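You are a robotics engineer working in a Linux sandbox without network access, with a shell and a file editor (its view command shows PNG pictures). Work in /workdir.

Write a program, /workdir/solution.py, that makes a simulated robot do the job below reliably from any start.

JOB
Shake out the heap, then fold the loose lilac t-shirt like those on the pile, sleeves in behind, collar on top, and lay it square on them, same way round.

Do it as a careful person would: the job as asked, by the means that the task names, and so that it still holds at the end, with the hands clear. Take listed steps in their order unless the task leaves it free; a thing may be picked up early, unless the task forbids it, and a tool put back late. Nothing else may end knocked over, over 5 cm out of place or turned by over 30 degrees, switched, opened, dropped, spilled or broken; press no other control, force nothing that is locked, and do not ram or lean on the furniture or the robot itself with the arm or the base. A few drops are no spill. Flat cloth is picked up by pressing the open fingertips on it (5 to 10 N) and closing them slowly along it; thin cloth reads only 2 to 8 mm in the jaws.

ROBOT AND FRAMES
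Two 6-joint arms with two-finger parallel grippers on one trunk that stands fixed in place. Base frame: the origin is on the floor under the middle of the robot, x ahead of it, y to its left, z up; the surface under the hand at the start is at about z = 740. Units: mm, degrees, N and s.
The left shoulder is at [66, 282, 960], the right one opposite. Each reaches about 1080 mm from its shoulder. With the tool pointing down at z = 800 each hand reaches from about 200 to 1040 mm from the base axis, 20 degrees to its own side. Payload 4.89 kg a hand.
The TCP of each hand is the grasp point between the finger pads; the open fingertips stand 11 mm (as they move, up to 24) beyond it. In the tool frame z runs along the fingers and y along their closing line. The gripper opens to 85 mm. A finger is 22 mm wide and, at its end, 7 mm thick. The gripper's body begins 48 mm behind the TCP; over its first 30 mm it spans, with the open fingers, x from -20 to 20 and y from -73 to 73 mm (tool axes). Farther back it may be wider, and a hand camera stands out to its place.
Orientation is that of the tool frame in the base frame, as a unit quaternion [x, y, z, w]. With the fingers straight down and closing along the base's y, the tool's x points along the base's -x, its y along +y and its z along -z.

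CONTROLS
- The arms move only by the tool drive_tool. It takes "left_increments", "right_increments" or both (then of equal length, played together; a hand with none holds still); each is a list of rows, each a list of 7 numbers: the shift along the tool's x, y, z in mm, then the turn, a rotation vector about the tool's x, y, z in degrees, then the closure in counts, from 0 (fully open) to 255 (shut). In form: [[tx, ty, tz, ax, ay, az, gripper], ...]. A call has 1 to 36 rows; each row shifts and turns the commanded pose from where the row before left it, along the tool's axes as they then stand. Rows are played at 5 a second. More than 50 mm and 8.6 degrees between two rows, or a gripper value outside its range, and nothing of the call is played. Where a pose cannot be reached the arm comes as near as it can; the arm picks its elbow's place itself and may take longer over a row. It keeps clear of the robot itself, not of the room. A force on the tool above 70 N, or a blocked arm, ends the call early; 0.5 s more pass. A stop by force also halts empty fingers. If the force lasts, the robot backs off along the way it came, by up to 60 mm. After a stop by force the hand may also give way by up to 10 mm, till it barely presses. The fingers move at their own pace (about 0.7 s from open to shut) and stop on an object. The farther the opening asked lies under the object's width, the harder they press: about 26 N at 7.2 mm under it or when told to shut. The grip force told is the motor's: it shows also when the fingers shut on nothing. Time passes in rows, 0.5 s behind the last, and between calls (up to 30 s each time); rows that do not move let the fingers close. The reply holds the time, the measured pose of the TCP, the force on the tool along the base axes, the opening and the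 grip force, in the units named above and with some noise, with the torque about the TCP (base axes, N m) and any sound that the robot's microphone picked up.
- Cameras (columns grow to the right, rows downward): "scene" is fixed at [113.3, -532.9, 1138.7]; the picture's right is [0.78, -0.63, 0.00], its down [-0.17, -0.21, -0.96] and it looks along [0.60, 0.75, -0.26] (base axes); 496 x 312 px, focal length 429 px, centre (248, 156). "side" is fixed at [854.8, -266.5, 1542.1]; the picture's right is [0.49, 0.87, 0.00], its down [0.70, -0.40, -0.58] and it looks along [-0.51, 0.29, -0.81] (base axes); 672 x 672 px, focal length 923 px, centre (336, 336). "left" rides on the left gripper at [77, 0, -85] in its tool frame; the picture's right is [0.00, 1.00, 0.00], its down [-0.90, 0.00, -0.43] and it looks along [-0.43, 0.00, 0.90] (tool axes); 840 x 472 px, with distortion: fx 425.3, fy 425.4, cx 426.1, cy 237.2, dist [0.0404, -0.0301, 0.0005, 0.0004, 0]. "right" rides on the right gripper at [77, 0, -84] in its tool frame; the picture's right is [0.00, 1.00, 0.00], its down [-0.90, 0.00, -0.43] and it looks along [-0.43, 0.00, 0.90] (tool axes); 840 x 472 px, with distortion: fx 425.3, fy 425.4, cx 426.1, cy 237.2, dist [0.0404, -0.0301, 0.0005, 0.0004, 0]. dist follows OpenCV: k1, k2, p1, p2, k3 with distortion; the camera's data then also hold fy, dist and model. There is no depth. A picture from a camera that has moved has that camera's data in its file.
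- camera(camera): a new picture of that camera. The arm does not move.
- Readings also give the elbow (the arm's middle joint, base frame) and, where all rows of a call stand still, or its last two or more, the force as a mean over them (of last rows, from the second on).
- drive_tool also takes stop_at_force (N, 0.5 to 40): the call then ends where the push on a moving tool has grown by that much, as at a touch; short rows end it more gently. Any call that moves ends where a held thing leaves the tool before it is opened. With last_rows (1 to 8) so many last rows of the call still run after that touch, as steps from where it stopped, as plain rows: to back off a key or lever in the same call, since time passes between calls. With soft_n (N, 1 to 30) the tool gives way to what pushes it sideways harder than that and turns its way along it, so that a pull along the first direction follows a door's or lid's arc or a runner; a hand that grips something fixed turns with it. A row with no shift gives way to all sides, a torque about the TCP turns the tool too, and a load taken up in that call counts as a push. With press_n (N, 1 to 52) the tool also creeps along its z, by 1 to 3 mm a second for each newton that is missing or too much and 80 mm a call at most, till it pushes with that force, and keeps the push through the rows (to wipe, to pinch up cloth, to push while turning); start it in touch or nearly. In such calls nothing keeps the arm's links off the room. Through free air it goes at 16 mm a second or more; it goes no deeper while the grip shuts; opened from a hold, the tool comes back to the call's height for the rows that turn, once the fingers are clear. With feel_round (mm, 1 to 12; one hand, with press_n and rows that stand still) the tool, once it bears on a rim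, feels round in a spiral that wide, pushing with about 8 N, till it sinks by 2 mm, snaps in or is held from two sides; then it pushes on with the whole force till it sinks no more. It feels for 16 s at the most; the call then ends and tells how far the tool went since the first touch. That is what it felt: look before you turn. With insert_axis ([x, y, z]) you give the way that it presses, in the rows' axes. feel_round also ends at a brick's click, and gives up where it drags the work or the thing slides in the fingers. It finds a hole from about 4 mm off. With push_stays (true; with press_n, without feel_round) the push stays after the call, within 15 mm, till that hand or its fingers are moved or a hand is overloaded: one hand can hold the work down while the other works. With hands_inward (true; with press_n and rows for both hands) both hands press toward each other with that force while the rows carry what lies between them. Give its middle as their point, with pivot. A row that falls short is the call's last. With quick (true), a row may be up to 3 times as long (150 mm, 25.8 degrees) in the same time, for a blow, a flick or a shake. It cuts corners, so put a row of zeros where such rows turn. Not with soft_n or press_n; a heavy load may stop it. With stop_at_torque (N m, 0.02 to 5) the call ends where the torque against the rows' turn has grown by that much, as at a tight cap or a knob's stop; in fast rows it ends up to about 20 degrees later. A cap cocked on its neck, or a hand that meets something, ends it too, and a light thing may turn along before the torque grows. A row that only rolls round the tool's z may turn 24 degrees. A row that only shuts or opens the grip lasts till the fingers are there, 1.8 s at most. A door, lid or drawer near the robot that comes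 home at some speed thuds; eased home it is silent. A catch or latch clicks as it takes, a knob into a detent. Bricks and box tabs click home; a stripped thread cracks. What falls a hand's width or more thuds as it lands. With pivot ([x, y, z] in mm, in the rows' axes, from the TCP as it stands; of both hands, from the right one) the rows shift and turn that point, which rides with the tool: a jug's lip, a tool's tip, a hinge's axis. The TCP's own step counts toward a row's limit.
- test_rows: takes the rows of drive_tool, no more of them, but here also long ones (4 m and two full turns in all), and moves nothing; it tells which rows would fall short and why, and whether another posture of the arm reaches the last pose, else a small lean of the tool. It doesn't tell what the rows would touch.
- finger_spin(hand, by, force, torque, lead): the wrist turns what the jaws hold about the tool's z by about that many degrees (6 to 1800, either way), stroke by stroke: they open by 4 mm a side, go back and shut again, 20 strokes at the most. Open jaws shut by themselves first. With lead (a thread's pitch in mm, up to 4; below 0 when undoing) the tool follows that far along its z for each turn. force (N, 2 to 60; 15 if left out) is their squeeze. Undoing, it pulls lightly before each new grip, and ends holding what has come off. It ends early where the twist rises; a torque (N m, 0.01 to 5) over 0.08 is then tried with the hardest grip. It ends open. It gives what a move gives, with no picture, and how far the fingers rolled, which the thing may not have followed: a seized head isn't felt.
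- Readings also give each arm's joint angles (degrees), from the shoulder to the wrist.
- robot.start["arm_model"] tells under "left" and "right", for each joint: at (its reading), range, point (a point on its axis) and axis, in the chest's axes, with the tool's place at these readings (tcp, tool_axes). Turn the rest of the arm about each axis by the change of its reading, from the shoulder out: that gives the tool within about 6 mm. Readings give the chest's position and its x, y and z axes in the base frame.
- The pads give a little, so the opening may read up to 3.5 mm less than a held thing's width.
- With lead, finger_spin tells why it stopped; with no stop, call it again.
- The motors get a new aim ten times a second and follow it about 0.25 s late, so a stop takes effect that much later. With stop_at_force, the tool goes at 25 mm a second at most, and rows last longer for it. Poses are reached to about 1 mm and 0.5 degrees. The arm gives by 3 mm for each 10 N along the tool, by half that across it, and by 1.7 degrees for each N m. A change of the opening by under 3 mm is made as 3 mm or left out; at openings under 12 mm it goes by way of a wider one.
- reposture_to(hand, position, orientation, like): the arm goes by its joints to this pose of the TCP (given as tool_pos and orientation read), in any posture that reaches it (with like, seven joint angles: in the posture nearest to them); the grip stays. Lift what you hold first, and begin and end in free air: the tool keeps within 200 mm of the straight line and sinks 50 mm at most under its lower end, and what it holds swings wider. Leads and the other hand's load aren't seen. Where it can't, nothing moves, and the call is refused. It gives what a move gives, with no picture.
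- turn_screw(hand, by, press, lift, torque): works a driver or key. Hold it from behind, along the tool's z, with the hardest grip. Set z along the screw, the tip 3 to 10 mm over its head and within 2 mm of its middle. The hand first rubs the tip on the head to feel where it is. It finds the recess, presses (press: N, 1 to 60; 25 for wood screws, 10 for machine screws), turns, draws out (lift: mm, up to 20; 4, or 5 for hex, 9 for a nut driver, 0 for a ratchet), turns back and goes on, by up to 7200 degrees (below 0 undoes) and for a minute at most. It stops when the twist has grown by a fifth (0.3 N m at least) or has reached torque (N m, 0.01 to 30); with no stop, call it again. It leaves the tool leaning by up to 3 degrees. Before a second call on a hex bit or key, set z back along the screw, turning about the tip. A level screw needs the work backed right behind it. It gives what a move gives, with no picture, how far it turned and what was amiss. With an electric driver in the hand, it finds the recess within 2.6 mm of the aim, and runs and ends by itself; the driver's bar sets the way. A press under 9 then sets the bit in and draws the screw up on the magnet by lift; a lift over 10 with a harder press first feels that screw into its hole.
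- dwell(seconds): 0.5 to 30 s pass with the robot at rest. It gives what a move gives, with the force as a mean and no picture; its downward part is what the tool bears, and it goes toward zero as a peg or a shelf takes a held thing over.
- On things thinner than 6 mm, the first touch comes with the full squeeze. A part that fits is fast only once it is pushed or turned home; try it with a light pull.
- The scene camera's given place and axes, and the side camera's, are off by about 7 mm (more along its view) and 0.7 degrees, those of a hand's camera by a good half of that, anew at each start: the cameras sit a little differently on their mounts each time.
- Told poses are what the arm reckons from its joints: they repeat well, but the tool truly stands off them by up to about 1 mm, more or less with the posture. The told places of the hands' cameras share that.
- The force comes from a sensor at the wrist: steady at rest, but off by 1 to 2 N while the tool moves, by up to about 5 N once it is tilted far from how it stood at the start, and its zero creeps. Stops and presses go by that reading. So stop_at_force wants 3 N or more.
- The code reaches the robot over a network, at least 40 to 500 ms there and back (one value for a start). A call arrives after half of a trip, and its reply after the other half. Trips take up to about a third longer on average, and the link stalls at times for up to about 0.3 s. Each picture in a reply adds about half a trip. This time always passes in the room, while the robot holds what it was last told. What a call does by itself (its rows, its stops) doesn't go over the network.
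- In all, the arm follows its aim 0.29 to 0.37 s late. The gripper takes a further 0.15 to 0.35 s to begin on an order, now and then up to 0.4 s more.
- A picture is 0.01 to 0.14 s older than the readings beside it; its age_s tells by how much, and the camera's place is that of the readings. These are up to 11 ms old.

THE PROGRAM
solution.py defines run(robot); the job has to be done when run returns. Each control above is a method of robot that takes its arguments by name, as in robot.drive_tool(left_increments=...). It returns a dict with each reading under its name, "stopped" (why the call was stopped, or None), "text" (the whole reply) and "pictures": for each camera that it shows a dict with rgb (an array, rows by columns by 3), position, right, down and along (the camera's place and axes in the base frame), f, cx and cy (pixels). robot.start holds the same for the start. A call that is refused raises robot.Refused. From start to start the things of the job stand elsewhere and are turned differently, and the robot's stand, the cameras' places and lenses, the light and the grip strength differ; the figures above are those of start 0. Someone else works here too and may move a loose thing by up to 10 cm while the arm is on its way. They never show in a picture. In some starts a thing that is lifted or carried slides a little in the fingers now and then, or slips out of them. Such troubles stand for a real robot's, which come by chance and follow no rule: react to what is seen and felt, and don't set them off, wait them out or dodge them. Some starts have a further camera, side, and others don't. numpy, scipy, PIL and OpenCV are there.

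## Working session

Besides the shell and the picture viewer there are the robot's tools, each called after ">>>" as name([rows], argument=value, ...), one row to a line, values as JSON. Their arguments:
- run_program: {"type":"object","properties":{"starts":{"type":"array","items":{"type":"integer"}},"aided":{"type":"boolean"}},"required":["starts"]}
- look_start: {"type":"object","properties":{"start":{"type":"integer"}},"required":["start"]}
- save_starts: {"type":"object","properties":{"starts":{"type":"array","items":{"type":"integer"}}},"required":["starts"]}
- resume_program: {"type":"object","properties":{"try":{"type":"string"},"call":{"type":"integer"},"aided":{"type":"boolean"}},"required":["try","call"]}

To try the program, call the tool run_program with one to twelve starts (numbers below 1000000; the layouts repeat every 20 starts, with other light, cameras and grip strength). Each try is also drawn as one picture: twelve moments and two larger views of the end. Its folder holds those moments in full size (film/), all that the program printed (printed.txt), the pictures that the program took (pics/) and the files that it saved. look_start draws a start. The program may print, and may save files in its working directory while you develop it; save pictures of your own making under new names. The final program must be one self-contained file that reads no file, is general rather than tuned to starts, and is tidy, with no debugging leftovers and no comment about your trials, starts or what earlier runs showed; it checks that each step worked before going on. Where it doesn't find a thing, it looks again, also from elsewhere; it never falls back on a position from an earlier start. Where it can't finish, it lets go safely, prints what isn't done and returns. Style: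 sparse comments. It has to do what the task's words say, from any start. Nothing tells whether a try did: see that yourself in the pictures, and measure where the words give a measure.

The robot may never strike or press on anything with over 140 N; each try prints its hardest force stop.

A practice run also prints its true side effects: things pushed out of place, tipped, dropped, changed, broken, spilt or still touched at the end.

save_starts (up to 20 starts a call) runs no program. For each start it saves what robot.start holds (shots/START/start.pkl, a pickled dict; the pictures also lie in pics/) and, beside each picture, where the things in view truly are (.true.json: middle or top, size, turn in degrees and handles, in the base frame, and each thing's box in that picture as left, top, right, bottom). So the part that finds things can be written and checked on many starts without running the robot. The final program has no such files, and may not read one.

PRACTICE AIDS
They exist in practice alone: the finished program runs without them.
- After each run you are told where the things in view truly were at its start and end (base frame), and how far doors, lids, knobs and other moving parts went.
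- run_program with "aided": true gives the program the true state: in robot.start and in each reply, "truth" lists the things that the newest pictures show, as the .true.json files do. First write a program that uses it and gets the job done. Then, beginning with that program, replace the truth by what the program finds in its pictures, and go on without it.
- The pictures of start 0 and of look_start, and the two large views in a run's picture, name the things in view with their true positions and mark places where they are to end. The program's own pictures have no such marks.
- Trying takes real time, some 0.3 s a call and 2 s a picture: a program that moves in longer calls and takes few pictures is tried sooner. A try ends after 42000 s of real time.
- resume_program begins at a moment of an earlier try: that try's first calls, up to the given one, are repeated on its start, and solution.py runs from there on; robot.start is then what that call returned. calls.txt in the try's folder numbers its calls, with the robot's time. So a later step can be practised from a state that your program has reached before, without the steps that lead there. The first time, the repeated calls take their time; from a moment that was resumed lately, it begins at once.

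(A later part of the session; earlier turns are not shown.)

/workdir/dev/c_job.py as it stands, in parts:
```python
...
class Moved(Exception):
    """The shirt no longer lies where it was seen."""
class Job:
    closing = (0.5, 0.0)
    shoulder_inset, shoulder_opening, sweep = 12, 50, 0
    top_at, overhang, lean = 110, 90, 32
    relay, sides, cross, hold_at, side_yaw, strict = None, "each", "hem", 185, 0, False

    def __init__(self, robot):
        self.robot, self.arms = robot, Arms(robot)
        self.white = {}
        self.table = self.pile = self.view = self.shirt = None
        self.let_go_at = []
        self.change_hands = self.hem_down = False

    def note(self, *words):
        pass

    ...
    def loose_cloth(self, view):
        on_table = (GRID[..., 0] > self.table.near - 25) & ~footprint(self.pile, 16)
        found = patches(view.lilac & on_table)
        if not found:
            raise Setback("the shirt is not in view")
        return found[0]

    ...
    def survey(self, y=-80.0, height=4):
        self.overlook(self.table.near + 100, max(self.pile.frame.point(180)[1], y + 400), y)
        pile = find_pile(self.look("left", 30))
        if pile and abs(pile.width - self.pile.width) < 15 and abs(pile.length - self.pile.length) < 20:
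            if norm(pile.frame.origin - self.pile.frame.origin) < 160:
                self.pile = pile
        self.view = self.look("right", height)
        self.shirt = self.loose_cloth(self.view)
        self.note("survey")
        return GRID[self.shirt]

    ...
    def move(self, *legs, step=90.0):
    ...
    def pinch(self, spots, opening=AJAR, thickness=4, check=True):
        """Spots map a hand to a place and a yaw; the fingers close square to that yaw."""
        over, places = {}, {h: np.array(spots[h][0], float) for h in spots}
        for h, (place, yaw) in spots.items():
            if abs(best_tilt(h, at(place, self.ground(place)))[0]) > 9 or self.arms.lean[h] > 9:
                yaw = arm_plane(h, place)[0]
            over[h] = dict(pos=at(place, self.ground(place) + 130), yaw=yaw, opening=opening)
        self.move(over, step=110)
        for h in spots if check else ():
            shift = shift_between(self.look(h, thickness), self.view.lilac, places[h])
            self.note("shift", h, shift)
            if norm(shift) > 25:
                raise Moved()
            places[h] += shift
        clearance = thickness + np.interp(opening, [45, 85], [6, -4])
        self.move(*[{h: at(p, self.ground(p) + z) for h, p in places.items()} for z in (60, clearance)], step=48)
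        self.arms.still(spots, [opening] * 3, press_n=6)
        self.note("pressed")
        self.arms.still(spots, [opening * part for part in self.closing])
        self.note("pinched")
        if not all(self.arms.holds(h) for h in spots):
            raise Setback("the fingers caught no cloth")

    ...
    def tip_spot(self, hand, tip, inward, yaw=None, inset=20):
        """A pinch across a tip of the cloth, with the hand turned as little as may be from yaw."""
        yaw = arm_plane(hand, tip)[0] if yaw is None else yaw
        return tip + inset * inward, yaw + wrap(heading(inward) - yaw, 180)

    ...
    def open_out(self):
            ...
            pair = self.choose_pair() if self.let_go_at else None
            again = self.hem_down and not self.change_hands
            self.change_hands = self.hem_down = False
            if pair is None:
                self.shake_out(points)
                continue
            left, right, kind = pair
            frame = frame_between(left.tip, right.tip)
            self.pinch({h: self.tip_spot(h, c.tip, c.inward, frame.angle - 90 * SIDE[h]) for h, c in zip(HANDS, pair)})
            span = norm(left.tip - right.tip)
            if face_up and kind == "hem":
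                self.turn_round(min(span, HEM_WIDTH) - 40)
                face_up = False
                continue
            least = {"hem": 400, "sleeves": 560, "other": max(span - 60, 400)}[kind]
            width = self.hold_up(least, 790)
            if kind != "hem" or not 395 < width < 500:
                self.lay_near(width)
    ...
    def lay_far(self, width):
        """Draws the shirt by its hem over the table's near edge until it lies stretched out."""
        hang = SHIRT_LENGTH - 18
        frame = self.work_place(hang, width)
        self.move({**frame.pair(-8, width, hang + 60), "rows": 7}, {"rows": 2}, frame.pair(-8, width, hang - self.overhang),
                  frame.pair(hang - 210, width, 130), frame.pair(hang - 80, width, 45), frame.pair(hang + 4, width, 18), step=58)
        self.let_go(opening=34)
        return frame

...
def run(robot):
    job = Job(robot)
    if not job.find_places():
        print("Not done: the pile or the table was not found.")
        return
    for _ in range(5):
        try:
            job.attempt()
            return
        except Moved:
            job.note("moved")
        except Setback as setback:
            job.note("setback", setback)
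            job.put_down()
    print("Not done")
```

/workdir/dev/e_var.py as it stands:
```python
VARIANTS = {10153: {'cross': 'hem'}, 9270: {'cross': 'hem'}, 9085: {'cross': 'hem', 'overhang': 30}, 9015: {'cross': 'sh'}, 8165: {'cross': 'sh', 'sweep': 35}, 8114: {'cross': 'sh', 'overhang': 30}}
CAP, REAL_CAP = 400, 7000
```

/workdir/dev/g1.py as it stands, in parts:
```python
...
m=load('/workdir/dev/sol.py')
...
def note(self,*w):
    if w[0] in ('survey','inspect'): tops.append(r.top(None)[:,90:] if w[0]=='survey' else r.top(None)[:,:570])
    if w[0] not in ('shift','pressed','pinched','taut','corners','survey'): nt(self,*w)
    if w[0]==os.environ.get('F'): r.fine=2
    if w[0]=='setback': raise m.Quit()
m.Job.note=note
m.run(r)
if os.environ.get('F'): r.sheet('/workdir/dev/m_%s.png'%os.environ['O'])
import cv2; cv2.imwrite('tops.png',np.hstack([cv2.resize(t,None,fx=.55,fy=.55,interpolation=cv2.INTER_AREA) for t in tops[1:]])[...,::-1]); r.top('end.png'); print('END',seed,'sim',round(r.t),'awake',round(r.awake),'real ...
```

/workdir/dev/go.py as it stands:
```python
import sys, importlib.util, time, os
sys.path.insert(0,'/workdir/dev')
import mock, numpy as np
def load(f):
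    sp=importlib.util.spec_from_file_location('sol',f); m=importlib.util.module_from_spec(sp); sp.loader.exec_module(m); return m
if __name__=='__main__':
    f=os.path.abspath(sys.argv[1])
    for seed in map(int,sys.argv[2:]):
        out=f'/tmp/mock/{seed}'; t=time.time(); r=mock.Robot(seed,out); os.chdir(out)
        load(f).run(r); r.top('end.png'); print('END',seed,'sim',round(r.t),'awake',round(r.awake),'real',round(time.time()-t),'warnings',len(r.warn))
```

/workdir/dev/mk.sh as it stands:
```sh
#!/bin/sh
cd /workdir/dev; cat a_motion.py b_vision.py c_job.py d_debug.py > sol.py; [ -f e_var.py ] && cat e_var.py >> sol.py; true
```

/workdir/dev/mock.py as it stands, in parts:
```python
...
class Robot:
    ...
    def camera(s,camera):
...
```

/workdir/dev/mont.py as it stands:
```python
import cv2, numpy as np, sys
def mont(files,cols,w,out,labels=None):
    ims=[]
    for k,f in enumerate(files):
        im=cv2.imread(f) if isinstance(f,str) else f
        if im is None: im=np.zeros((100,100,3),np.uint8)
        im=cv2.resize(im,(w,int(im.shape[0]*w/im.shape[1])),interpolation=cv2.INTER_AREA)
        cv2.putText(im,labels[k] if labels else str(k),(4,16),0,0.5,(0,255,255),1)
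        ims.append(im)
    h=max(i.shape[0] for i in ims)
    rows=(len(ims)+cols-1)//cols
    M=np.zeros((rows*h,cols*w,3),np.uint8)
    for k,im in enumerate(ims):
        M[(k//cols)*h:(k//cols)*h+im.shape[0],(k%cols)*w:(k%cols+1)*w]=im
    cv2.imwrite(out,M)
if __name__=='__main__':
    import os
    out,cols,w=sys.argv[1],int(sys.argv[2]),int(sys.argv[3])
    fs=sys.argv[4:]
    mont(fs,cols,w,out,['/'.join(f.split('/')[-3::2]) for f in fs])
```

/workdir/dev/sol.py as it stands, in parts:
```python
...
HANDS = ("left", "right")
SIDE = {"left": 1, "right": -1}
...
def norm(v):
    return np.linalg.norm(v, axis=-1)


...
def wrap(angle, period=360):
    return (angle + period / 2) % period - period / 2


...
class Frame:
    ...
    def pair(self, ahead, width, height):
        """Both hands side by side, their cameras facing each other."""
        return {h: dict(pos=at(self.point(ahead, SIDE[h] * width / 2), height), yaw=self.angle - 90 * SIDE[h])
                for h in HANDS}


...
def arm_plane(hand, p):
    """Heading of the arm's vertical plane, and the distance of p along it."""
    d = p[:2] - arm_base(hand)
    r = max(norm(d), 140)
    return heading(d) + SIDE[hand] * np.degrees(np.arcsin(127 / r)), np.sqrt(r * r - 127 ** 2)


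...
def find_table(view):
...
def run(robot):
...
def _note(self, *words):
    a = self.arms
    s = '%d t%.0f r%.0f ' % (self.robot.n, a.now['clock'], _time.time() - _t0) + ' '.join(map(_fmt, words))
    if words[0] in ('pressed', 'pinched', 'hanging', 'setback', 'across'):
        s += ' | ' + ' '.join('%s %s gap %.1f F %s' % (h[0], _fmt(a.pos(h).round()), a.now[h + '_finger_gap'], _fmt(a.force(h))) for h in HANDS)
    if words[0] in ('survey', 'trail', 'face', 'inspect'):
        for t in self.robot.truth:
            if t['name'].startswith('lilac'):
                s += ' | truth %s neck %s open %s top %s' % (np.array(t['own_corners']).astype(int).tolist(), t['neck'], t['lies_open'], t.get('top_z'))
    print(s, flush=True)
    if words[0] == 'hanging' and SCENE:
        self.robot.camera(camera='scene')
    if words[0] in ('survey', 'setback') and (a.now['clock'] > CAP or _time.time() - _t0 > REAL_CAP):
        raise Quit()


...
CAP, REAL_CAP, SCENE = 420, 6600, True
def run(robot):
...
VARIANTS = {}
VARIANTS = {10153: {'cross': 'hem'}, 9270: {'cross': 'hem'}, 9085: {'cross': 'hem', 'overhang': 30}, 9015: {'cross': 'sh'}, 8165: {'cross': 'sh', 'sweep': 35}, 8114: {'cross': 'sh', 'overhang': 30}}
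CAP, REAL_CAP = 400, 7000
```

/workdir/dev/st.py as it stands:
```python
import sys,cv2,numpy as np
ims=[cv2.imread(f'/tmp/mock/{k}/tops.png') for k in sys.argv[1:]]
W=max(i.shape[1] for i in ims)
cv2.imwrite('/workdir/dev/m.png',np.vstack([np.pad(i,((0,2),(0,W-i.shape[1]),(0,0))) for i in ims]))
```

View /workdir/dev/m.png

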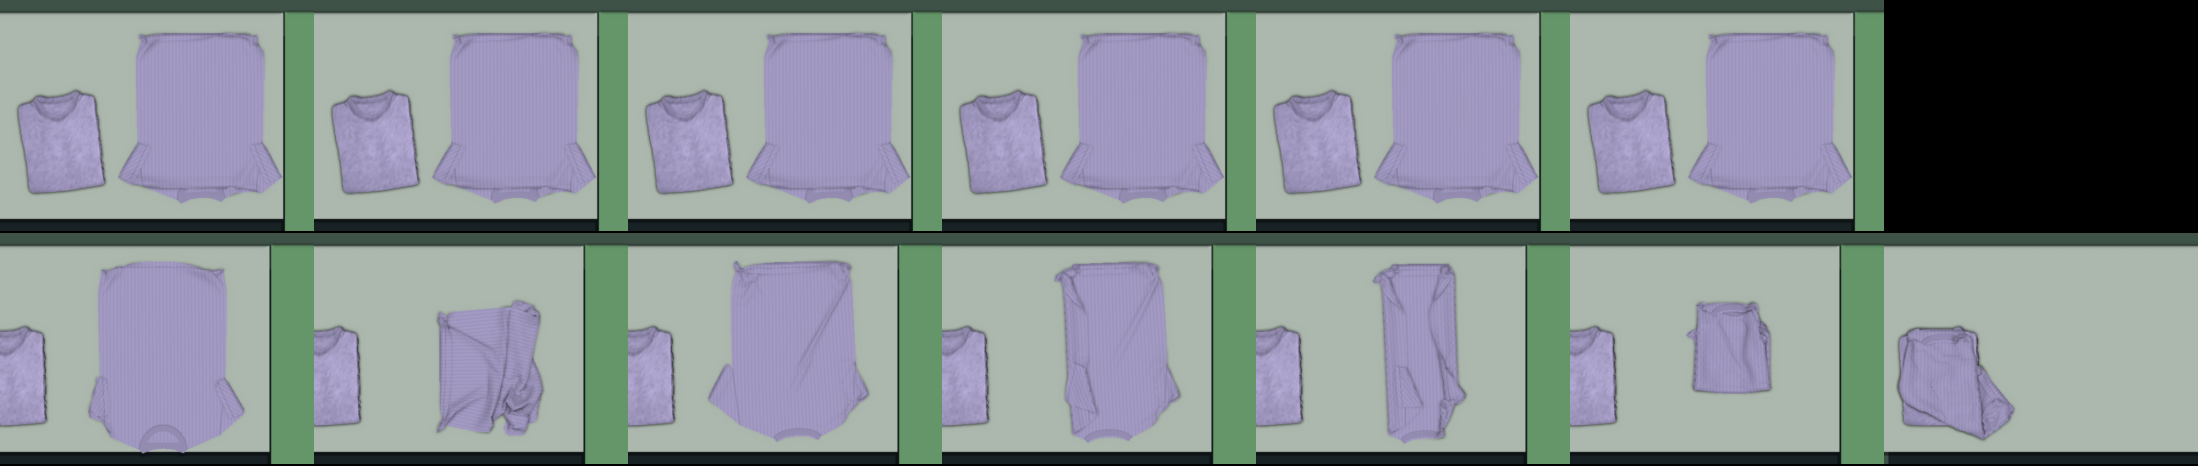

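```bash
cd /workdir/dev; python3 - <<'EOF'
s=open('c_job.py').read()
def rep(old,new):
    global s
    assert old in s, old
    s=s.replace(old,new)
rep("""                yaw = arm_plane(h, place)[0]
""","""                yaw = arm_plane(h, place)[0]
            elif place[0] > self.table.far - 130:
                yaw = np.clip(wrap(yaw), -90, 90)
""")
rep("""        self.shirt = self.loose_cloth(self.view)
""","""        self.table = self.table._replace(far=max(self.table.far, (find_table(self.view) or self.table).far))
        self.shirt = self.loose_cloth(self.view)
""")
rep("""{**frame.pair(-8, width, hang + 60), "rows": 7}, {"rows": 2}, frame.pair(-8, width, hang - self.overhang),""",
"""{**frame.pair(-28, width, hang + 60), "rows": 7}, {"rows": 3}, frame.pair(-28, width, hang - self.overhang),""")
rep("""        self.note("survey")""","""        self.note("survey", self.table.far - self.table.near)""")
rep("""            self.pinch({h: self.tip_spot(h, c.tip, c.inward, frame.angle - 90 * SIDE[h]) for h, c in zip(HANDS, pair)})
""","""            spots = {h: self.tip_spot(h, c.tip, c.inward, frame.angle - 90 * SIDE[h]) for h, c in zip(HANDS, pair)}
            if kind == "hem" and self.square_hem:
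                spots = {h: (spots[h][0], frame.angle - 90 * SIDE[h]) for h in HANDS}
            self.pinch(spots)
""")
rep("    top_at, overhang, lean = 110, 90, 32\n","    top_at, overhang, lean, square_hem = 110, 90, 32, False\n")
rep("""        self.move({**frame.pair(-28""","""        self.note("hem hold", width)
        self.move({**frame.pair(-28""")
open('c_job.py','w').write(s)
s=open('d_debug.py').read()
rep("if words[0] == 'hanging' and SCENE:","if words[0] in ('hanging', 'hem hold') and SCENE:")
rep("('survey', 'trail', 'face', 'inspect')","('survey', 'trail', 'face', 'inspect', 'hem hold')")
rep("    if words[0] in ('pressed',","    if words[0] in ('hem hold',) and SCENE:\n        self.robot.camera(camera='scene')\n    if words[0] in ('pressed',")
rep("if words[0] in ('hanging', 'hem hold') and SCENE:","if words[0] == 'hanging' and SCENE:")
open('d_debug.py','w').write(s)
s=open('e_var.py').read()
s=s.replace("10153: {","10153: {'square_hem': True, ").replace("9015: {","9015: {'square_hem': True, ").replace("8114: {","8114: {'square_hem': True, ")
open('e_var.py','w').write(s)
EOF
./mk.sh; r(){ o=$1; shift; O=$o timeout 200 python3 g1.py "$@" > /tmp/o$o.txt 2>&1; }; (r b 1 0 & timeout 100 python3 go.py sol.py 13 > /tmp/oc.txt 2>&1; wait); for o in b c; do grep -v -E "^(key)|shift|press|pinch|taut" /tmp/o$o.txt | sed 's/|.*//' | cut -c1-130; done; cp sol.py ../solution.py
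```

```text
pile [536. 338.] 7.0 -214.0
16 t21 r12 hem hold 436 
22 t32 r19 flat [ 264.6 -172.4] 0.453 665 [0.9 2.2] 0.094 [ 85. 207. 276. 288. 254. 231. 233. 232. 234. 235. 235. 236.] [ -77. -20
25 t35 r20 moved
31 t41 r21 moved
37 t47 r22 moved
43 t53 r23 moved
49 t59 r25 moved
Not done
END 1 sim 59 awake 20 real 25 warnings 0
6 t4 r1 survey 750 
15 t22 r26 trail [ 457.9 -454.9] 402 
26 t45 r86 trail [ 656.3 -668.9] 477 
```

```bash
cd /workdir/dev; cat > dbg.py <<'EOF'
EOF
python3 mont.py m.png 3 560 /tmp/mock/b/c02{2_right,4_left,5_right}.jpg
```

```text
(no output)
```

View /workdir/dev/m.png

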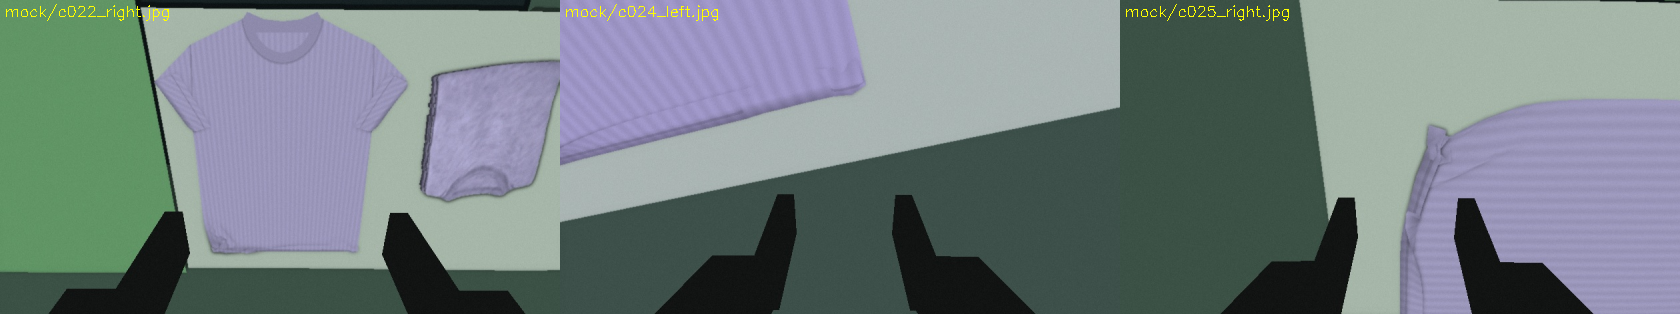

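```bash
cd /workdir/dev; python3 - <<'EOF'
s=open('c_job.py').read()
def rep(old,new):
    global s
    assert old in s, old
    s=s.replace(old,new)
rep("""            if norm(shift) > 25:
                raise Moved()
""","""            if norm(shift) > self.may_shift:
                raise Moved()
""")
rep("""        self.note("pinched")
""","""        self.note("pinched")
        self.may_shift = 45
""")
rep("        self.let_go_at = []\n","        self.let_go_at, self.may_shift = [], 45\n")
rep("""            job.note("moved")
""","""            job.note("moved")
            job.may_shift = np.inf
""")
open('c_job.py','w').write(s)
g=open('g1.py').read()
g=g.replace("('shift','pressed'","('pressed'")
open('g1.py','w').write(g)
EOF
./mk.sh; r(){ o=$1; shift; O=$o timeout 200 python3 g1.py "$@" > /tmp/o$o.txt 2>&1; }; (r b 1 0 & r c 0 1; wait); for o in b c; do grep -v -E "^(key)|press|pinch|taut" /tmp/o$o.txt | sed 's/|.*//' | cut -c1-110; done; cp sol.py ../solution.py
```

```text
pile [536. 338.] 7.0 -214.0
8 t6 r2 shift left [-6. -4.]
9 t6 r2 shift right [ 0. -4.]
16 t21 r12 hem hold 436 
22 t32 r20 flat [ 264.6 -172.4] 0.453 665 [0.9 2.2] 0.094 [ 85. 207. 276. 288. 254. 231. 233. 232. 234. 235. 2
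24 t35 r20 shift left [-8. 2.]
25 t35 r20 shift right [-32. 22.]
36 t55 r31 shift left [-12. -4.]
37 t55 r31 shift right [2. 0.]
55 t87 r56 shift left [-12. 2.]
56 t87 r56 shift right [ 0. 30.]
71 t115 r76 shift right [ 6. 12.]
78 t131 r93 trail [ 475.6 -143.3] 694 
96 t163 r122 shift right [-6. 8.]
103 t180 r138 trail [ 440.7 -177.8] 668 
114 t203 r160 trail [ 482. -172.9] 665 
125 t226 r183 trail [ 440.6 -265.3] 584 
pile [497. 445.] -3.0000000000000004 -107.0
8 t6 r2 shift left [ 2. -4.]
9 t6 r2 shift right [-4. 0.]
16 t20 r11 hem hold 436 
22 t31 r18 flat [253.6 -28.5] 0.329 690 [ 0.8 -0.7] 0.00196 [ 80. 207. 277. 285. 250. 228. 229. 231. 233. 234.
24 t34 r19 shift left [-4. -6.]
25 t34 r19 shift right [0. 0.]
33 t46 r23 half [ 86. 153. 153. 153. 152. 152. 151. 149. 147. 146. 144. 142.] [ -74. -199. -267. -274. -242. -
   !! call 34 arms near each other 1
35 t49 r24 shift right [-6. -6.]
36 t49 r24 shift left [ 2. -10.]
   !! call 37 arms near each other 7
44 t61 r29 strip {l:[263.7 135. ] r:[239.7 134. ]} [ 62. 133. 131. 133. 134. 132. 128. 129. 125. 123.] [ -94. 
46 t64 r29 shift left [ 6. -8.]
47 t64 r29 shift right [0. 0.]
50 t69 r31 across -2.69 680 290 183 
55 t78 r39 packet -353 [ 62. 121. 130. 134. 137. 140. 145. 151.] [ -94. -125. -130. -132. -137. -142. -147. -1
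57 t80 r39 shift left [ 0. -4.]
58 t80 r39 shift right [-2. -2.]
62 t91 r50 hanging 320 198 0 
67 t98 r56 inspect 
END 0 sim 99 awake 49 real 57 warnings 2
```

```bash
cd /workdir/dev; cat > dbg.py <<'EOF'
import sys,os; sys.argv=['g1.py','1','0']; os.environ['O']='b'
src=open('/workdir/dev/g1.py').read().replace("m.run(r)\n","""sb=m.shift_between; ims=[]
def shift_between(view,mask,place):
    d=sb(view,mask,place); i,j=((place-m.CORNER)/m.RES).astype(int)
    im=np.dstack([view.lilac*255,view.seen*100,mask*255]).astype(np.uint8)[i-70:i+70,j-70:j+70].copy(); im[69:72,69:72]=255; ims.append(im[::-1,::-1]); print(place,d)
    if len(ims)==4:
        import cv2; cv2.imwrite('/workdir/dev/m.png',cv2.resize(np.hstack(ims),None,fx=2,fy=2)); sys.exit()
    return d
m.shift_between=shift_between
m.run(r)
""")
exec(src)
EOF
python3 dbg.py | cut -c1-100
```

```text
pile [536. 338.] 7.0 -214.0
key 8165 {'cross': 'sh', 'sweep': 35}
[322.08026006   5.79608777] [-6. -4.]
8 t6 r2 shift left [-6. -4.]
[ 317.62866966 -435.34919252] [ 0. -4.]
9 t6 r2 shift right [ 0. -4.]
16 t21 r12 hem hold 436 | truth [[558, -297, 1508], [566, 163, 1510], [519, -299, 967], [512, 167, 9
22 t32 r19 flat [ 264.6 -172.4] 0.453 665 [0.9 2.2] 0.094 [ 85. 207. 276. 288. 254. 231. 233. 232. 2
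[916.4629733   50.47620615] [-8.  2.]
24 t35 r19 shift left [-8. 2.]
[ 916.77555695 -373.24713902] [-32.  22.]
```

View /workdir/dev/m.png

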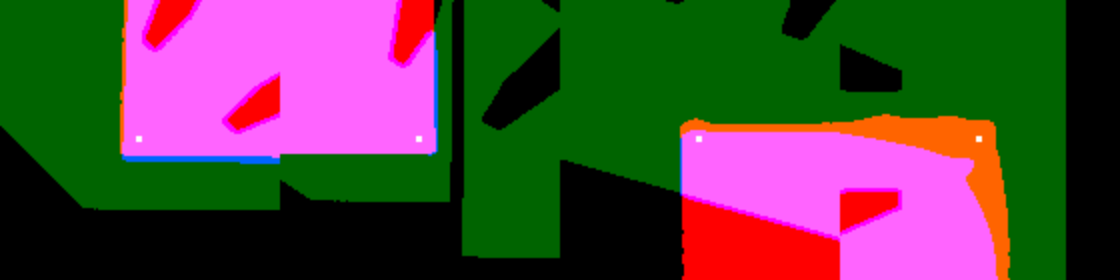

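>>> run_program(starts=[4,16,0,7,1,13], aided=true)

```text
start 4: the program ran to its end; ended at 288 s after 120 calls; force stops 0; side effects: none; picture: runs/007_start4/film.png
truly, at the start (base frame, mm): lilac t-shirt middle [500.0, 53.0, 784.0], its own corners (two of the hem, then the upper outer ends) [[406.0, 45.0, 744.0], [510.0, 71.0, 742.0], [419.0, -73.0, 752.0], [431.0, 112.0, 741.0]], the middle of its top edge [609.0, 21.0, 745.0], 12% lying open; folded lilac t-shirt middle [520.0, 510.0, 769.0], turned -90.0 degrees; folded lilac t-shirt middle [537.0, 514.0, 749.0], turned -92.0 degrees
truly, at the end (base frame, mm): lilac t-shirt middle [459.0, -53.0, 754.0], its own corners (two of the hem, then the upper outer ends) [[336.0, -11.0, 763.0], [366.0, -133.0, 750.0], [366.0, -63.0, 759.0], [367.0, 5.0, 749.0]], the middle of its top edge [282.0, -59.0, 742.0], 28% lying open
53 pinched | l [815. 132. 743.] gap 1.8 F [-0.4 -0.1 0.7] r [ 784. -292. 743.] gap 4.5 F [-0.5 0.3 2.1]
78 t200 r5753 taut 432 0.25
79 t202 r5778 taut 464 1.9
80 t203 r5805 taut 496 4.65
81 t206 r5856 hem hold 468 | truth [[552, 180, 1506], [549, -315, 1513], [513, -314, 962], [566, 131, 942]] neck [539.0, -119.0, 865.0] open 0.08 top 1530.0
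87 t218 r6043 survey 748 | truth [[925, 203, 742], [923, -263, 748], [373, -261, 759], [357, 196, 747]] neck [275.0, -74.0, 745.0] open 0.91 top 774.0
87 t218 r6043 flat [265.4 -68.7] 2.85 665 [0.8 0.4] 0.0175 [ 82. 221. 304. 281. 262. 241. 240. 239. 238. 237. 238. 243.] [ -96. -232. -271. -262. -244. -238. -239. -240. -239. -238. -239. -237.]
89 t222 r6051 shift left [ 0. -4.]
90 t222 r6053 shift right [4. 2.]
92 t227 r6116 pressed | l [895. 184. 743.] gap 45.8 F [-0.4 0.5 0.6] r [366. 231. 747.] gap 46.5 F [-0.4 1.2 4. ]
93 t238 r6352 pinched | l [894. 183. 743.] gap 3.8 F [-0.7 -0.3 0.6] r [367. 231. 749.] gap 2.8 F [0.3 2.4 8.4]
98 t246 r6504 survey 748 | truth [[927, 51, 758], [917, -248, 748], [367, -253, 758], [352, 3, 752]] neck [268.0, -63.0, 742.0] open 0.72 top 774.0
98 t246 r6504 half [ 92. 147. 148. 147. 146. 151. 155. 156. 157. 158. 159. 162.] [ -76. -219. -260. -253. -234. -225. -224. -225. -224. -221. -222. -219.]
100 t250 r6513 shift right [ 0. -4.]
101 t250 r6514 shift left [ 4. -4.]
103 t255 r6586 pressed | l [ 392. -313. 748.] gap 46.5 F [-1.7 -1.3 2.6] r [ 917. -251. 742.] gap 45.8 F [0.1 0.4 0.4]
104 t262 r6758 pinched | l [ 392. -312. 750.] gap 6.3 F [-1.1 -0.8 4.2] r [ 917. -250. 743.] gap 4.9 F [0.7 1. 3. ]
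109 t270 r6885 survey 748 | truth [[927, 31, 759], [907, -95, 764], [354, -66, 765], [352, -1, 752]] neck [267.0, -65.0, 744.0] open 0.54 top 777.0
109 t270 r6885 strip {l:[337.1 142.8] r:[325.1 143.1]} [ 78. 135. 137. 136. 141. 142. 142. 141. 140. 141.] [ -90. -133. -134. -139. -141. -142. -141. -140. -138. -139.]
111 t273 r6892 shift left [ 6. -4.]
112 t273 r6894 shift right [ 0. -8.]
114 t276 r6926 pressed | l [921. 74. 746.] gap 50.0 F [-0.2 -0.4 2.3] r [ 913. -152. 745.] gap 50.0 F [0.4 0.9 0.1]
115 t279 r6971 pinched | l [921. 74. 746.] gap 2.4 F [-1.2 -0.8 2. ] r [ 913. -152. 746.] gap 2.4 F [0.3 0.4 0.5]
115 t279 r6971 across -8.7 680 287 226 | l [921. 74. 746.] gap 2.4 F [-1.2 -0.8 2. ] r [ 913. -152. 746.] gap 2.4 F [0.3 0.4 0.5]
120 t287 r7146 survey 748 | truth [[336, -11, 763], [366, -133, 750], [366, -63, 759], [367, 5, 749]] neck [282.0, -59.0, 742.0] open 0.28 top 790.0
QUIT

start 16: the program ran to its end; ended at 166 s after 71 calls; force stops 0; side effects: none; picture: runs/007_start16/film.png
truly, at the start (base frame, mm): lilac t-shirt middle [666.0, 57.0, 784.0], its own corners (two of the hem, then the upper outer ends) [[760.0, 65.0, 744.0], [656.0, 39.0, 742.0], [747.0, 183.0, 752.0], [735.0, -2.0, 741.0]], the middle of its top edge [557.0, 89.0, 745.0], 12% lying open; folded lilac t-shirt middle [711.0, 471.0, 769.0], turned -82.0 degrees; folded lilac t-shirt middle [725.0, 486.0, 749.0], turned -84.0 degrees
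truly, at the end (base frame, mm): lilac t-shirt middle [641.0, -64.0, 772.0], its own corners (two of the hem, then the upper outer ends) [[628.0, -146.0, 750.0], [696.0, -113.0, 741.0], [526.0, -40.0, 741.0], [548.0, -137.0, 759.0]], the middle of its top edge [578.0, -116.0, 767.0], 14% lying open
 the shirt slipped out of the fingers | l [ 548. 206. 1186.] gap 85.2 F [-0.2 0. -0.1] r [ 690. -255. 1339.] gap 0.0 F [-0.1 -0.2 0. ]
32 t59 r1153 survey 750 | truth [[780, -177, 745], [571, -246, 741], [619, -265, 741], [802, -227, 741]] neck [657.0, -168.0, 746.0] open 0.14 top 860.0
34 t61 r1158 shift right [-6. 2.]
36 t64 r1199 pressed | l [ 508. 470. 1321.] gap 85.2 F [ 0.4 -0.5 0.2] r [ 622. -342. 752.] gap 63.9 F [0.2 0.1 1.5]
37 t67 r1293 pinched | l [ 508. 470. 1321.] gap 85.2 F [ 0.1 -0.1 0.1] r [ 622. -342. 753.] gap 8.3 F [1.1 0.3 3.2]
41 t80 r1698 trail [ 767.8 -326.9] 521 | truth [[719, -391, 743], [622, -536, 886], [664, -553, 972], [781, -348, 741]] neck [672.0, -488.0, 742.0] open 0.11 top 1080.0
47 t93 r1942 pressed | l [ 538. 421. 1190.] gap 85.2 F [-0.3 0.1 -0.2] r [ 763. -345. 746.] gap 46.1 F [0.2 0.2 1.1]
48 t104 r2278 pinched | l [ 538. 421. 1190.] gap 85.2 F [ 0.2 0. -0.1] r [ 762. -345. 746.] gap 5.3 F [0.1 0.5 1.6]
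   STOP 49 stopped in row 10 (right hand): the held thing left the tool; the commanded pose is now the measured one
49 t106 r2370 setback the shirt slipped out of the fingers | l [ 538. 419. 1190.] gap 85.2 F [-0.6 0.5 -0.1] r [ 669. -62. 1403.] gap 0.0 F [-1. -0.6 0.6]
53 t109 r2399 survey 750 | truth [[687, -94, 742], [612, -355, 742], [672, -387, 749], [667, -12, 755]] neck [671.0, -113.0, 765.0] open 0.26 top 820.0
53 t109 r2399 corners [(None [ 598. -354.] 129 -0.0) (None [ 836. -384.] 112 0.0) (None [792. -29.] 133 0.0) (None [650. -14.] 93 -0.7) (None [594. -55.] 110 -1.2)]
55 t113 r2406 shift right [-8. -2.]
57 t116 r2438 pressed | l [ 507. 470. 1320.] gap 85.2 F [ 0.5 -0.2 -0.5] r [ 739. -420. 773.] gap 64.4 F [0.2 1. 1. ]
58 t124 r2638 pinched | l [ 507. 470. 1320.] gap 85.2 F [ 0.5 0. -0.6] r [ 739. -420. 773.] gap 2.7 F [0.4 0.7 0.9]
62 t137 r2956 trail [ 638.4 -221.4] 616 | truth [[661, -385, 747], [699, -573, 853], [722, -465, 749], [565, -330, 741]] neck [711.0, -354.0, 742.0] open 0.18 top 1068.0
68 t150 r3213 pressed | l [ 540. 420. 1191.] gap 85.2 F [ 0.1 0. -0.2] r [ 641. -241. 746.] gap 46.4 F [0.5 0.2 0.7]
69 t160 r3538 pinched | l [ 540. 420. 1191.] gap 85.2 F [ 0. -0.4 -0.1] r [ 641. -241. 746.] gap 4.4 F [1. 0.5 1.1]
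   STOP 70 stopped in row 15 (right hand): the held thing left the tool; the commanded pose is now the measured one
70 t164 r3660 setback the shirt slipped out of the fingers | l [ 538. 421. 1190.] gap 85.2 F [ 0.2 -0.2 -0.1] r [ 664. -64. 1690.] gap 0.0 F [-0.3 -0.5 0.2]
Not done

start 0: the program ran to its end; ended at 261 s after 111 calls; force stops 0; side effects: none; picture: runs/007_start0/film.png
truly, at the start (base frame, mm): lilac t-shirt middle [500.0, 52.0, 784.0], its own corners (two of the hem, then the upper outer ends) [[406.0, 44.0, 744.0], [510.0, 71.0, 742.0], [419.0, -73.0, 752.0], [431.0, 112.0, 741.0]], the middle of its top edge [609.0, 21.0, 745.0], 12% lying open; folded lilac t-shirt middle [497.0, 445.0, 769.0], turned -93.0 degrees; folded lilac t-shirt middle [513.0, 444.0, 749.0], turned -96.0 degrees
truly, at the end (base frame, mm): lilac t-shirt middle [409.0, 427.0, 794.0], its own corners (two of the hem, then the upper outer ends) [[639.0, 525.0, 781.0], [466.0, 420.0, 781.0], [442.0, 334.0, 780.0], [225.0, 410.0, 684.0]], the middle of its top edge [509.0, 319.0, 802.0], 26% lying open; folded lilac t-shirt middle [497.0, 445.0, 769.0], turned -93.0 degrees; folded lilac t-shirt middle [513.0, 444.0, 749.0], turned -96.0 degrees

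74 t179 r3982 survey 744 | truth [[923, 65, 772], [921, -253, 754], [352, -292, 741], [385, 98, 757]] neck [260.0, -33.0, 742.0] open 0.73 top 781.0
74 t179 r3982 half [ 86. 140. 143. 153. 148. 154. 158. 157. 159. 158. 156. 157.] [ 70. -200. -303. -281. -254. -230. -226. -223. -221. -220. -220. -221.]
   STOP 75 stopped in row 9 (right hand): the arm was blocked; the commanded pose is now the measured one
   STOP 76 stopped in row 2 (left hand): the arm was blocked (hand on the other arm); the commanded pose is now the measured one
78 t184 r3998 shift right [ 0. -2.]
79 t184 r4000 shift left [ 4. -6.]
81 t189 r4101 pressed | l [ 373. -335. 747.] gap 46.8 F [-0.3 1.3 5.6] r [ 893. -241. 741.] gap 46.0 F [-0.1 1.3 0.9]
82 t196 r4448 pinched | l [ 374. -335. 750.] gap 3.2 F [1.9 0.2 9.1] r [ 894. -241. 743.] gap 4.8 F [-1.5 2.4 3.7]
87 t205 r4802 survey 744 | truth [[917, 47, 772], [912, -111, 765], [340, -70, 758], [380, 84, 757]] neck [255.0, -47.0, 742.0] open 0.52 top 780.0
87 t205 r4802 strip {l:[382.1 143.4] r:[526.1 142.9]} [ 78. 126. 131. 134. 139. 142. 143. 142. 139. 138.] [ -91. -126. -135. -136. -137. -138. -139. -142. -141. -136.]
89 t209 r4813 shift left [ 2. -4.]
90 t209 r4815 shift right [ 4. -4.]
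92 t213 r4911 pressed | l [905. 78. 745.] gap 50.0 F [-0.2 0.2 0.3] r [ 906. -142. 749.] gap 50.4 F [0.2 1.4 0.2]
   REFUSED 93 the controller broke the call off; the robot may have moved
94 t222 r5514 pinched | l [905. 78. 747.] gap 4.8 F [0.6 0.2 1.2] r [ 905. -142. 750.] gap 2.4 F [0. 1.1 2.3]
94 t222 r5514 across -16.8 682 284 220 | l [905. 78. 747.] gap 4.8 F [0.6 0.2 1.2] r [ 905. -142. 750.] gap 2.4 F [0. 1.1 2.3]
99 t231 r5721 survey 744 | truth [[306, 16, 767], [335, -122, 749], [353, -63, 756], [394, 92, 753]] neck [269.0, -37.0, 742.0] open 0.27 top 797.0
99 t231 r5721 packet -358 [ 81. 130. 132. 135. 136. 135. 140. 141.] [ -81. -119. -138. -133. -134. -135. -138. -142.] 0
101 t234 r5728 shift left [4. 2.]
102 t234 r5730 shift right [ 2. -4.]
104 t238 r5778 pressed | l [291. 70. 754.] gap 56.4 F [ 0.8 -0.5 0.6] r [ 290. -149. 754.] gap 56.4 F [0.2 1.6 1. ]
105 t245 r5966 pinched | l [290. 71. 755.] gap 2.0 F [ 1.3 -0.3 0.5] r [ 290. -149. 755.] gap 2.8 F [0.7 1.9 1.7]
106 t251 r6103 hanging 318 219 0 | l [ 305. 565. 1136.] gap 1.6 F [ 1. -0.7 -0.5] r [ 295. 346. 1136.] gap 2.8 F [ 0.5 0.9 -0.9]
111 t260 r6307 inspect | truth [[639, 525, 781], [466, 420, 781], [442, 334, 780], [225, 410, 684]] neck [509.0, 319.0, 802.0] open 0.26 top 839.0

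start 7: the program ran to its end; ended at 356 s after 157 calls; force stops 0; side effects: none; picture: runs/007_start7/film.png
truly, at the start (base frame, mm): lilac t-shirt middle [566.0, 57.0, 784.0], its own corners (two of the hem, then the upper outer ends) [[660.0, 65.0, 744.0], [556.0, 39.0, 742.0], [647.0, 183.0, 752.0], [635.0, -2.0, 741.0]], the middle of its top edge [457.0, 89.0, 745.0], 12% lying open; folded lilac t-shirt middle [581.0, 535.0, 769.0], turned -88.0 degrees; folded lilac t-shirt middle [597.0, 542.0, 749.0], turned -90.0 degrees
truly, at the end (base frame, mm): lilac t-shirt middle [618.0, -61.0, 746.0], its own corners (two of the hem, then the upper outer ends) [[975.0, 61.0, 757.0], [975.0, -243.0, 742.0], [422.0, -296.0, 741.0], [408.0, -22.0, 757.0]], the middle of its top edge [317.0, -20.0, 742.0], 71% lying open
 787 2
111 t246 r5551 survey 748 | truth [[691, -129, 761], [377, -447, 742], [778, -173, 744], [369, 306, 758]] neck [602.0, 159.0, 742.0] open 0.55 top 779.0
111 t246 r5551 corners [(None [ 373. -451.] 73 0.2) (None [ 650. -242.] 116 0.0) (sleeve [ 776. -200.] 103 1.3) (None [670. 115.] 130 0.0) (None [553. 221.] 128 0.0) (None [376. 325.] 76 0.0) (None [338. 252.] 131 0.0)]
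113 t250 r5560 shift left [ 2. -2.]
114 t250 r5562 shift right [ 0. -2.]
116 t254 r5604 pressed | l [379. 304. 745.] gap 46.5 F [ 0.7 -0.8 -0.3] r [ 760. -190. 746.] gap 46.0 F [ 0.1 -0.2 0.7]
117 t266 r5858 pinched | l [379. 304. 745.] gap 3.7 F [ 0.6 -0.6 -0.3] r [ 760. -191. 745.] gap 3.7 F [-0.4 -0.1 1.2]
119 t271 r5984 taut 632 0.4
120 t272 r6020 taut 664 0.65
121 t273 r6051 taut 696 1.35
122 t275 r6086 taut 728 1.8
123 t276 r6120 taut 760 4.35
129 t290 r6412 survey 748 | truth [[798, 213, 742], [864, -265, 743], [397, -416, 747], [377, 274, 742]] neck [481.0, -51.0, 746.0] open 0.73 top 779.0
129 t290 r6412 corners [(None [ 378. -439.] 46 0.0) (None [ 463. -355.] 116 0.0) (hem [ 867. -261.] 89 1.4) (hem [802. 210.] 94 1.2) (None [379. 291.] 63 0.0)]
131 t294 r6420 shift left [ 2. -2.]
132 t294 r6422 shift right [ 0. -2.]
134 t298 r6464 pressed | l [793. 190. 741.] gap 46.5 F [ 0.2 -0.1 0.9] r [ 850. -253. 742.] gap 46.0 F [-0.5 -0.4 0.8]
135 t305 r6620 pinched | l [793. 190. 742.] gap 2.8 F [ 1. -1.1 2.1] r [ 851. -252. 743.] gap 2.8 F [0.5 0.2 2.9]
137 t310 r6713 taut 432 0.3
138 t311 r6735 taut 464 1.15
139 t313 r6757 taut 496 3.3
140 t316 r6803 hem hold 468 | truth [[614, 177, 1515], [602, -314, 1510], [625, -306, 947], [644, 165, 955]] neck [594.0, -55.0, 858.0] open 0.09 top 1522.0
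146 t328 r6963 survey 748 | truth [[982, 213, 742], [975, -262, 742], [415, -300, 741], [405, 246, 741]] neck [320.0, -23.0, 742.0] open 0.92 top 770.0
146 t328 r6963 flat [312.4 -27. ] -0.398 664 [1. 0.2] 0.014 [ 86. 236. 307. 283. 260. 242. 240. 239. 239. 240. 242. 247.] [ -76. -216. -309. -289. -270. -240. -240. -239. -239. -240. -240. -241.]
148 t332 r6970 shift left [-4. 0.]
149 t332 r6972 shift right [2. 2.]
151 t336 r7000 pressed | l [952. 199. 741.] gap 46.5 F [ 0.7 -0.5 -0.2] r [427. 268. 748.] gap 46.5 F [ 0.4 -2.6 1.5]
152 t347 r7200 pinched | l [951. 199. 743.] gap 5.5 F [ 0. -0.7 2.7] r [428. 268. 750.] gap 4.4 F [ 0.6 -2.7 3.3]
157 t356 r7354 survey 748 | truth [[975, 61, 757], [975, -243, 742], [422, -296, 741], [408, -22, 757]] neck [317.0, -20.0, 742.0] open 0.71 top 780.0
QUIT

start 1: the program ran to its end; ended at 287 s after 116 calls; force stops 0; side effects: none; picture: runs/007_start1/film.png
truly, at the start (base frame, mm): lilac t-shirt middle [500.0, 52.0, 784.0], its own corners (two of the hem, then the upper outer ends) [[406.0, 44.0, 744.0], [510.0, 71.0, 742.0], [419.0, -73.0, 752.0], [431.0, 112.0, 741.0]], the middle of its top edge [609.0, 21.0, 745.0], 12% lying open; folded lilac t-shirt middle [536.0, 338.0, 769.0], turned -83.0 degrees; folded lilac t-shirt middle [550.0, 351.0, 749.0], turned -86.0 degrees
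truly, at the end (base frame, mm): lilac t-shirt middle [535.0, -245.0, 754.0], its own corners (two of the hem, then the upper outer ends) [[577.0, 94.0, 749.0], [596.0, -207.0, 742.0], [614.0, -556.0, 753.0], [389.0, -135.0, 754.0]], the middle of its top edge [669.0, -196.0, 742.0], 41% lying open
.] 102 0.3) (sleeve [ 467. -523.] 125 0.9) (hem [ 718. -162.] 118 0.5) (None [692. -50.] 111 0.0) (None [669.  66.] 68 0.0) (None [ 381. -171.] 133 0.0)]
75 t171 r3272 shift left [2. 2.]
76 t171 r3274 shift right [0. 4.]
78 t175 r3316 pressed | l [ 702. -166. 742.] gap 46.0 F [0. 0.2 0.2] r [ 450. -510. 764.] gap 46.0 F [0.1 0.3 0.3]
79 t186 r3617 pinched | l [ 702. -166. 743.] gap 2.7 F [-0.3 0.4 2.3] r [ 450. -510. 765.] gap 0.0 F [-0.1 0.3 0.3]
79 t186 r3617 setback the fingers caught no cloth | l [ 702. -166. 743.] gap 2.7 F [-0.3 0.4 2.3] r [ 450. -510. 765.] gap 0.0 F [-0.1 0.3 0.3]
84 t194 r3955 survey 732 | truth [[599, -9, 756], [461, -113, 748], [753, -277, 763], [676, 56, 751]] neck [563.0, -210.0, 767.0] open 0.23 top 847.0
84 t194 r3955 corners [(None [ 751. -294.] 99 0.0) (None [691. -50.] 113 0.0) (None [667.  68.] 67 0.0) (None [477. -80.] 131 0.0) (None [ 424. -119.] 93 0.0)]
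86 t198 r3967 shift right [-4. 6.]
88 t201 r4013 pressed | l [ 352. 336. 1321.] gap 84.6 F [-0.2 0.5 0.1] r [ 724. -275. 752.] gap 64.4 F [0.2 0.1 0.5]
89 t212 r4483 pinched | l [ 352. 336. 1321.] gap 84.6 F [-0.2 0.3 0. ] r [ 724. -275. 752.] gap 3.5 F [0. 0.2 0.8]
93 t226 r5196 trail [594.6 -15. ] 822 | truth [[608, -17, 748], [510, -239, 751], [544, -523, 1062], [413, -161, 765]] neck [588.0, -465.0, 758.0] open 0.29 top 1062.0
96 t233 r5529 pressed | l [591. -36. 742.] gap 46.0 F [ 0.2 -0.3 0.4] r [ 531. -540. 1051.] gap 2.3 F [ 0.1 0.5 -0.9]
97 t240 r5713 pinched | l [592. -36. 743.] gap 4.3 F [ 0.1 -0.3 2.9] r [ 531. -540. 1051.] gap 2.3 F [ 0.1 0.5 -0.6]
99 t247 r5852 taut 692 0.3
100 t248 r5879 taut 724 0.35
101 t250 r5912 taut 756 1.25
102 t251 r5952 taut 788 2.3
108 t266 r6259 survey 732 | truth [[342, 101, 762], [590, -207, 742], [310, -667, 763], [748, -194, 741]] neck [605.0, -538.0, 742.0] open 0.62 top 775.0
108 t266 r6260 corners [(None [ 322. -688.] 108 0.0) (None [ 563. -604.] 133 0.0) (None [ 666. -495.] 132 0.0) (sleeve [ 747. -179.] 98 1.4) (None [ 617. -148.] 110 0.0) (None [335.  95.] 47 0.0)]
110 t270 r6268 shift left [10. 2.]
111 t270 r6270 shift right [6. 6.]
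113 t274 r6312 pressed | l [ 742. -188. 743.] gap 46.4 F [-0.5 0.4 1.4] r [ 333. -663. 765.] gap 46.4 F [-0.1 0.7 0.7]
114 t281 r6453 pinched | l [ 741. -188. 744.] gap 2.7 F [-0.1 0.9 2.2] r [ 333. -663. 766.] gap 0.0 F [-0.6 0.8 0.6]
114 t281 r6453 setback the fingers caught no cloth | l [ 741. -188. 744.] gap 2.7 F [-0.1 0.9 2.2] r [ 333. -663. 766.] gap 0.0 F [-0.6 0.8 0.6]
Not done

start 13: the program ran to its end; ended at 257 s after 112 calls; force stops 0; side effects: none; picture: runs/007_start13/film.png
truly, at the start (base frame, mm): lilac t-shirt middle [500.0, 52.0, 784.0], its own corners (two of the hem, then the upper outer ends) [[406.0, 44.0, 744.0], [510.0, 71.0, 742.0], [419.0, -73.0, 752.0], [431.0, 112.0, 741.0]], the middle of its top edge [609.0, 21.0, 745.0], 12% lying open; folded lilac t-shirt middle [513.0, 499.0, 769.0], turned -90.0 degrees; folded lilac t-shirt middle [530.0, 503.0, 749.0], turned -92.0 degrees
truly, at the end (base frame, mm): lilac t-shirt middle [355.0, 455.0, 778.0], its own corners (two of the hem, then the upper outer ends) [[543.0, 279.0, 748.0], [428.0, 206.0, 757.0], [383.0, 392.0, 794.0], [453.0, 592.0, 797.0]], the middle of its top edge [270.0, 538.0, 790.0], 35% lying open; folded lilac t-shirt middle [513.0, 499.0, 769.0], turned -90.0 degrees; folded lilac t-shirt middle [530.0, 503.0, 749.0], turned -92.0 degrees
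216 pressed | l [902. 199. 741.] gap 46.0 F [-0.7 -0.8 0.3] r [370. 248. 747.] gap 46.4 F [ 0.7 -1.7 1. ]
70 t167 r3404 pinched | l [902. 198. 743.] gap 5.7 F [-1. -0.1 3.7] r [371. 248. 748.] gap 4.2 F [ 0.6 -1.5 3.1]
75 t175 r3591 survey 746 | truth [[928, 40, 754], [922, -248, 747], [356, -290, 747], [374, 77, 760]] neck [264.0, -17.0, 742.0] open 0.7 top 779.0
75 t175 r3591 half [ 85. 123. 129. 127. 131. 135. 141. 143. 145. 145. 145. 145.] [ -79. -223. -291. -275. -253. -227. -225. -225. -227. -225. -225. -225.]
77 t180 r3601 shift right [0. 2.]
78 t180 r3604 shift left [6. 0.]
80 t185 r3701 pressed | l [ 371. -302. 747.] gap 46.4 F [-2. -0.4 5.5] r [ 898. -237. 743.] gap 46.0 F [ 0.3 -0.5 1. ]
81 t195 r4206 pinched | l [ 372. -303. 750.] gap 5.3 F [ 0.7 -0.2 10. ] r [ 898. -237. 744.] gap 4.6 F [-0.3 0.3 2.9]
86 t204 r4786 survey 746 | truth [[926, 33, 754], [919, -117, 762], [349, -86, 758], [373, 75, 760]] neck [262.0, -17.0, 742.0] open 0.56 top 779.0
86 t204 r4786 strip {l:[375.8 149.2] r:[435.8 148.4]} [-35. 141. 145. 141. 144. 148. 148. 146. 146. 145.] [ -55. -141. -143. -143. -145. -146. -148. -148. -146. -146.]
88 t207 r4797 shift left [4. 6.]
89 t207 r4800 shift right [6. 4.]
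91 t212 r4906 pressed | l [276. 69. 748.] gap 50.2 F [-0.1 0. -0.6] r [ 290. -160. 747.] gap 50.2 F [-0.3 0.1 1. ]
   REFUSED 92 the controller broke the call off; the robot may have moved
93 t220 r5515 pinched | l [276. 69. 748.] gap 4.9 F [-0.3 -0.6 1.3] r [ 290. -160. 748.] gap 4.9 F [-0.5 0.9 1.5]
95 t223 r5602 across 439 459 322 229 | l [ 330. 71. 1112.] gap 4.2 F [-0.3 -0.6 -0.9] r [ 336. -158. 1112.] gap 4.9 F [-0.1 0. 0.6]
100 t231 r5780 survey 746 | truth [[740, 21, 750], [735, -115, 752], [655, -126, 756], [608, 55, 749]] neck [756.0, -1.0, 750.0] open 0.28 top 787.0
100 t231 r5780 packet 346 [147. 147. 146. 147. 148. 146. 145. -28.] [ -94. -149. -146. -147. -148. -146. -145. -74.] 0.0756
102 t234 r5787 shift left [ 6. 10.]
103 t234 r5789 shift right [4. 0.]
105 t238 r5833 pressed | l [745. 86. 752.] gap 56.2 F [-0.5 -0.7 -0.1] r [ 749. -158. 755.] gap 55.9 F [ 0.1 -0.3 0.8]
106 t245 r6024 pinched | l [744. 86. 753.] gap 7.6 F [ 0.1 -0.6 0.4] r [ 749. -158. 755.] gap 5.7 F [-0.2 -0.5 1. ]
107 t251 r6194 hanging 311 245 0 | l [ 332. 615. 1132.] gap 4.2 F [ 0.4 -0.5 -1.5] r [ 323. 381. 1131.] gap 3.4 F [ 0.5 -0.7 0.3]
112 t257 r6316 inspect | truth [[543, 279, 748], [428, 206, 757], [383, 392, 794], [453, 592, 797]] neck [270.0, 538.0, 790.0] open 0.35 top 843.0
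```

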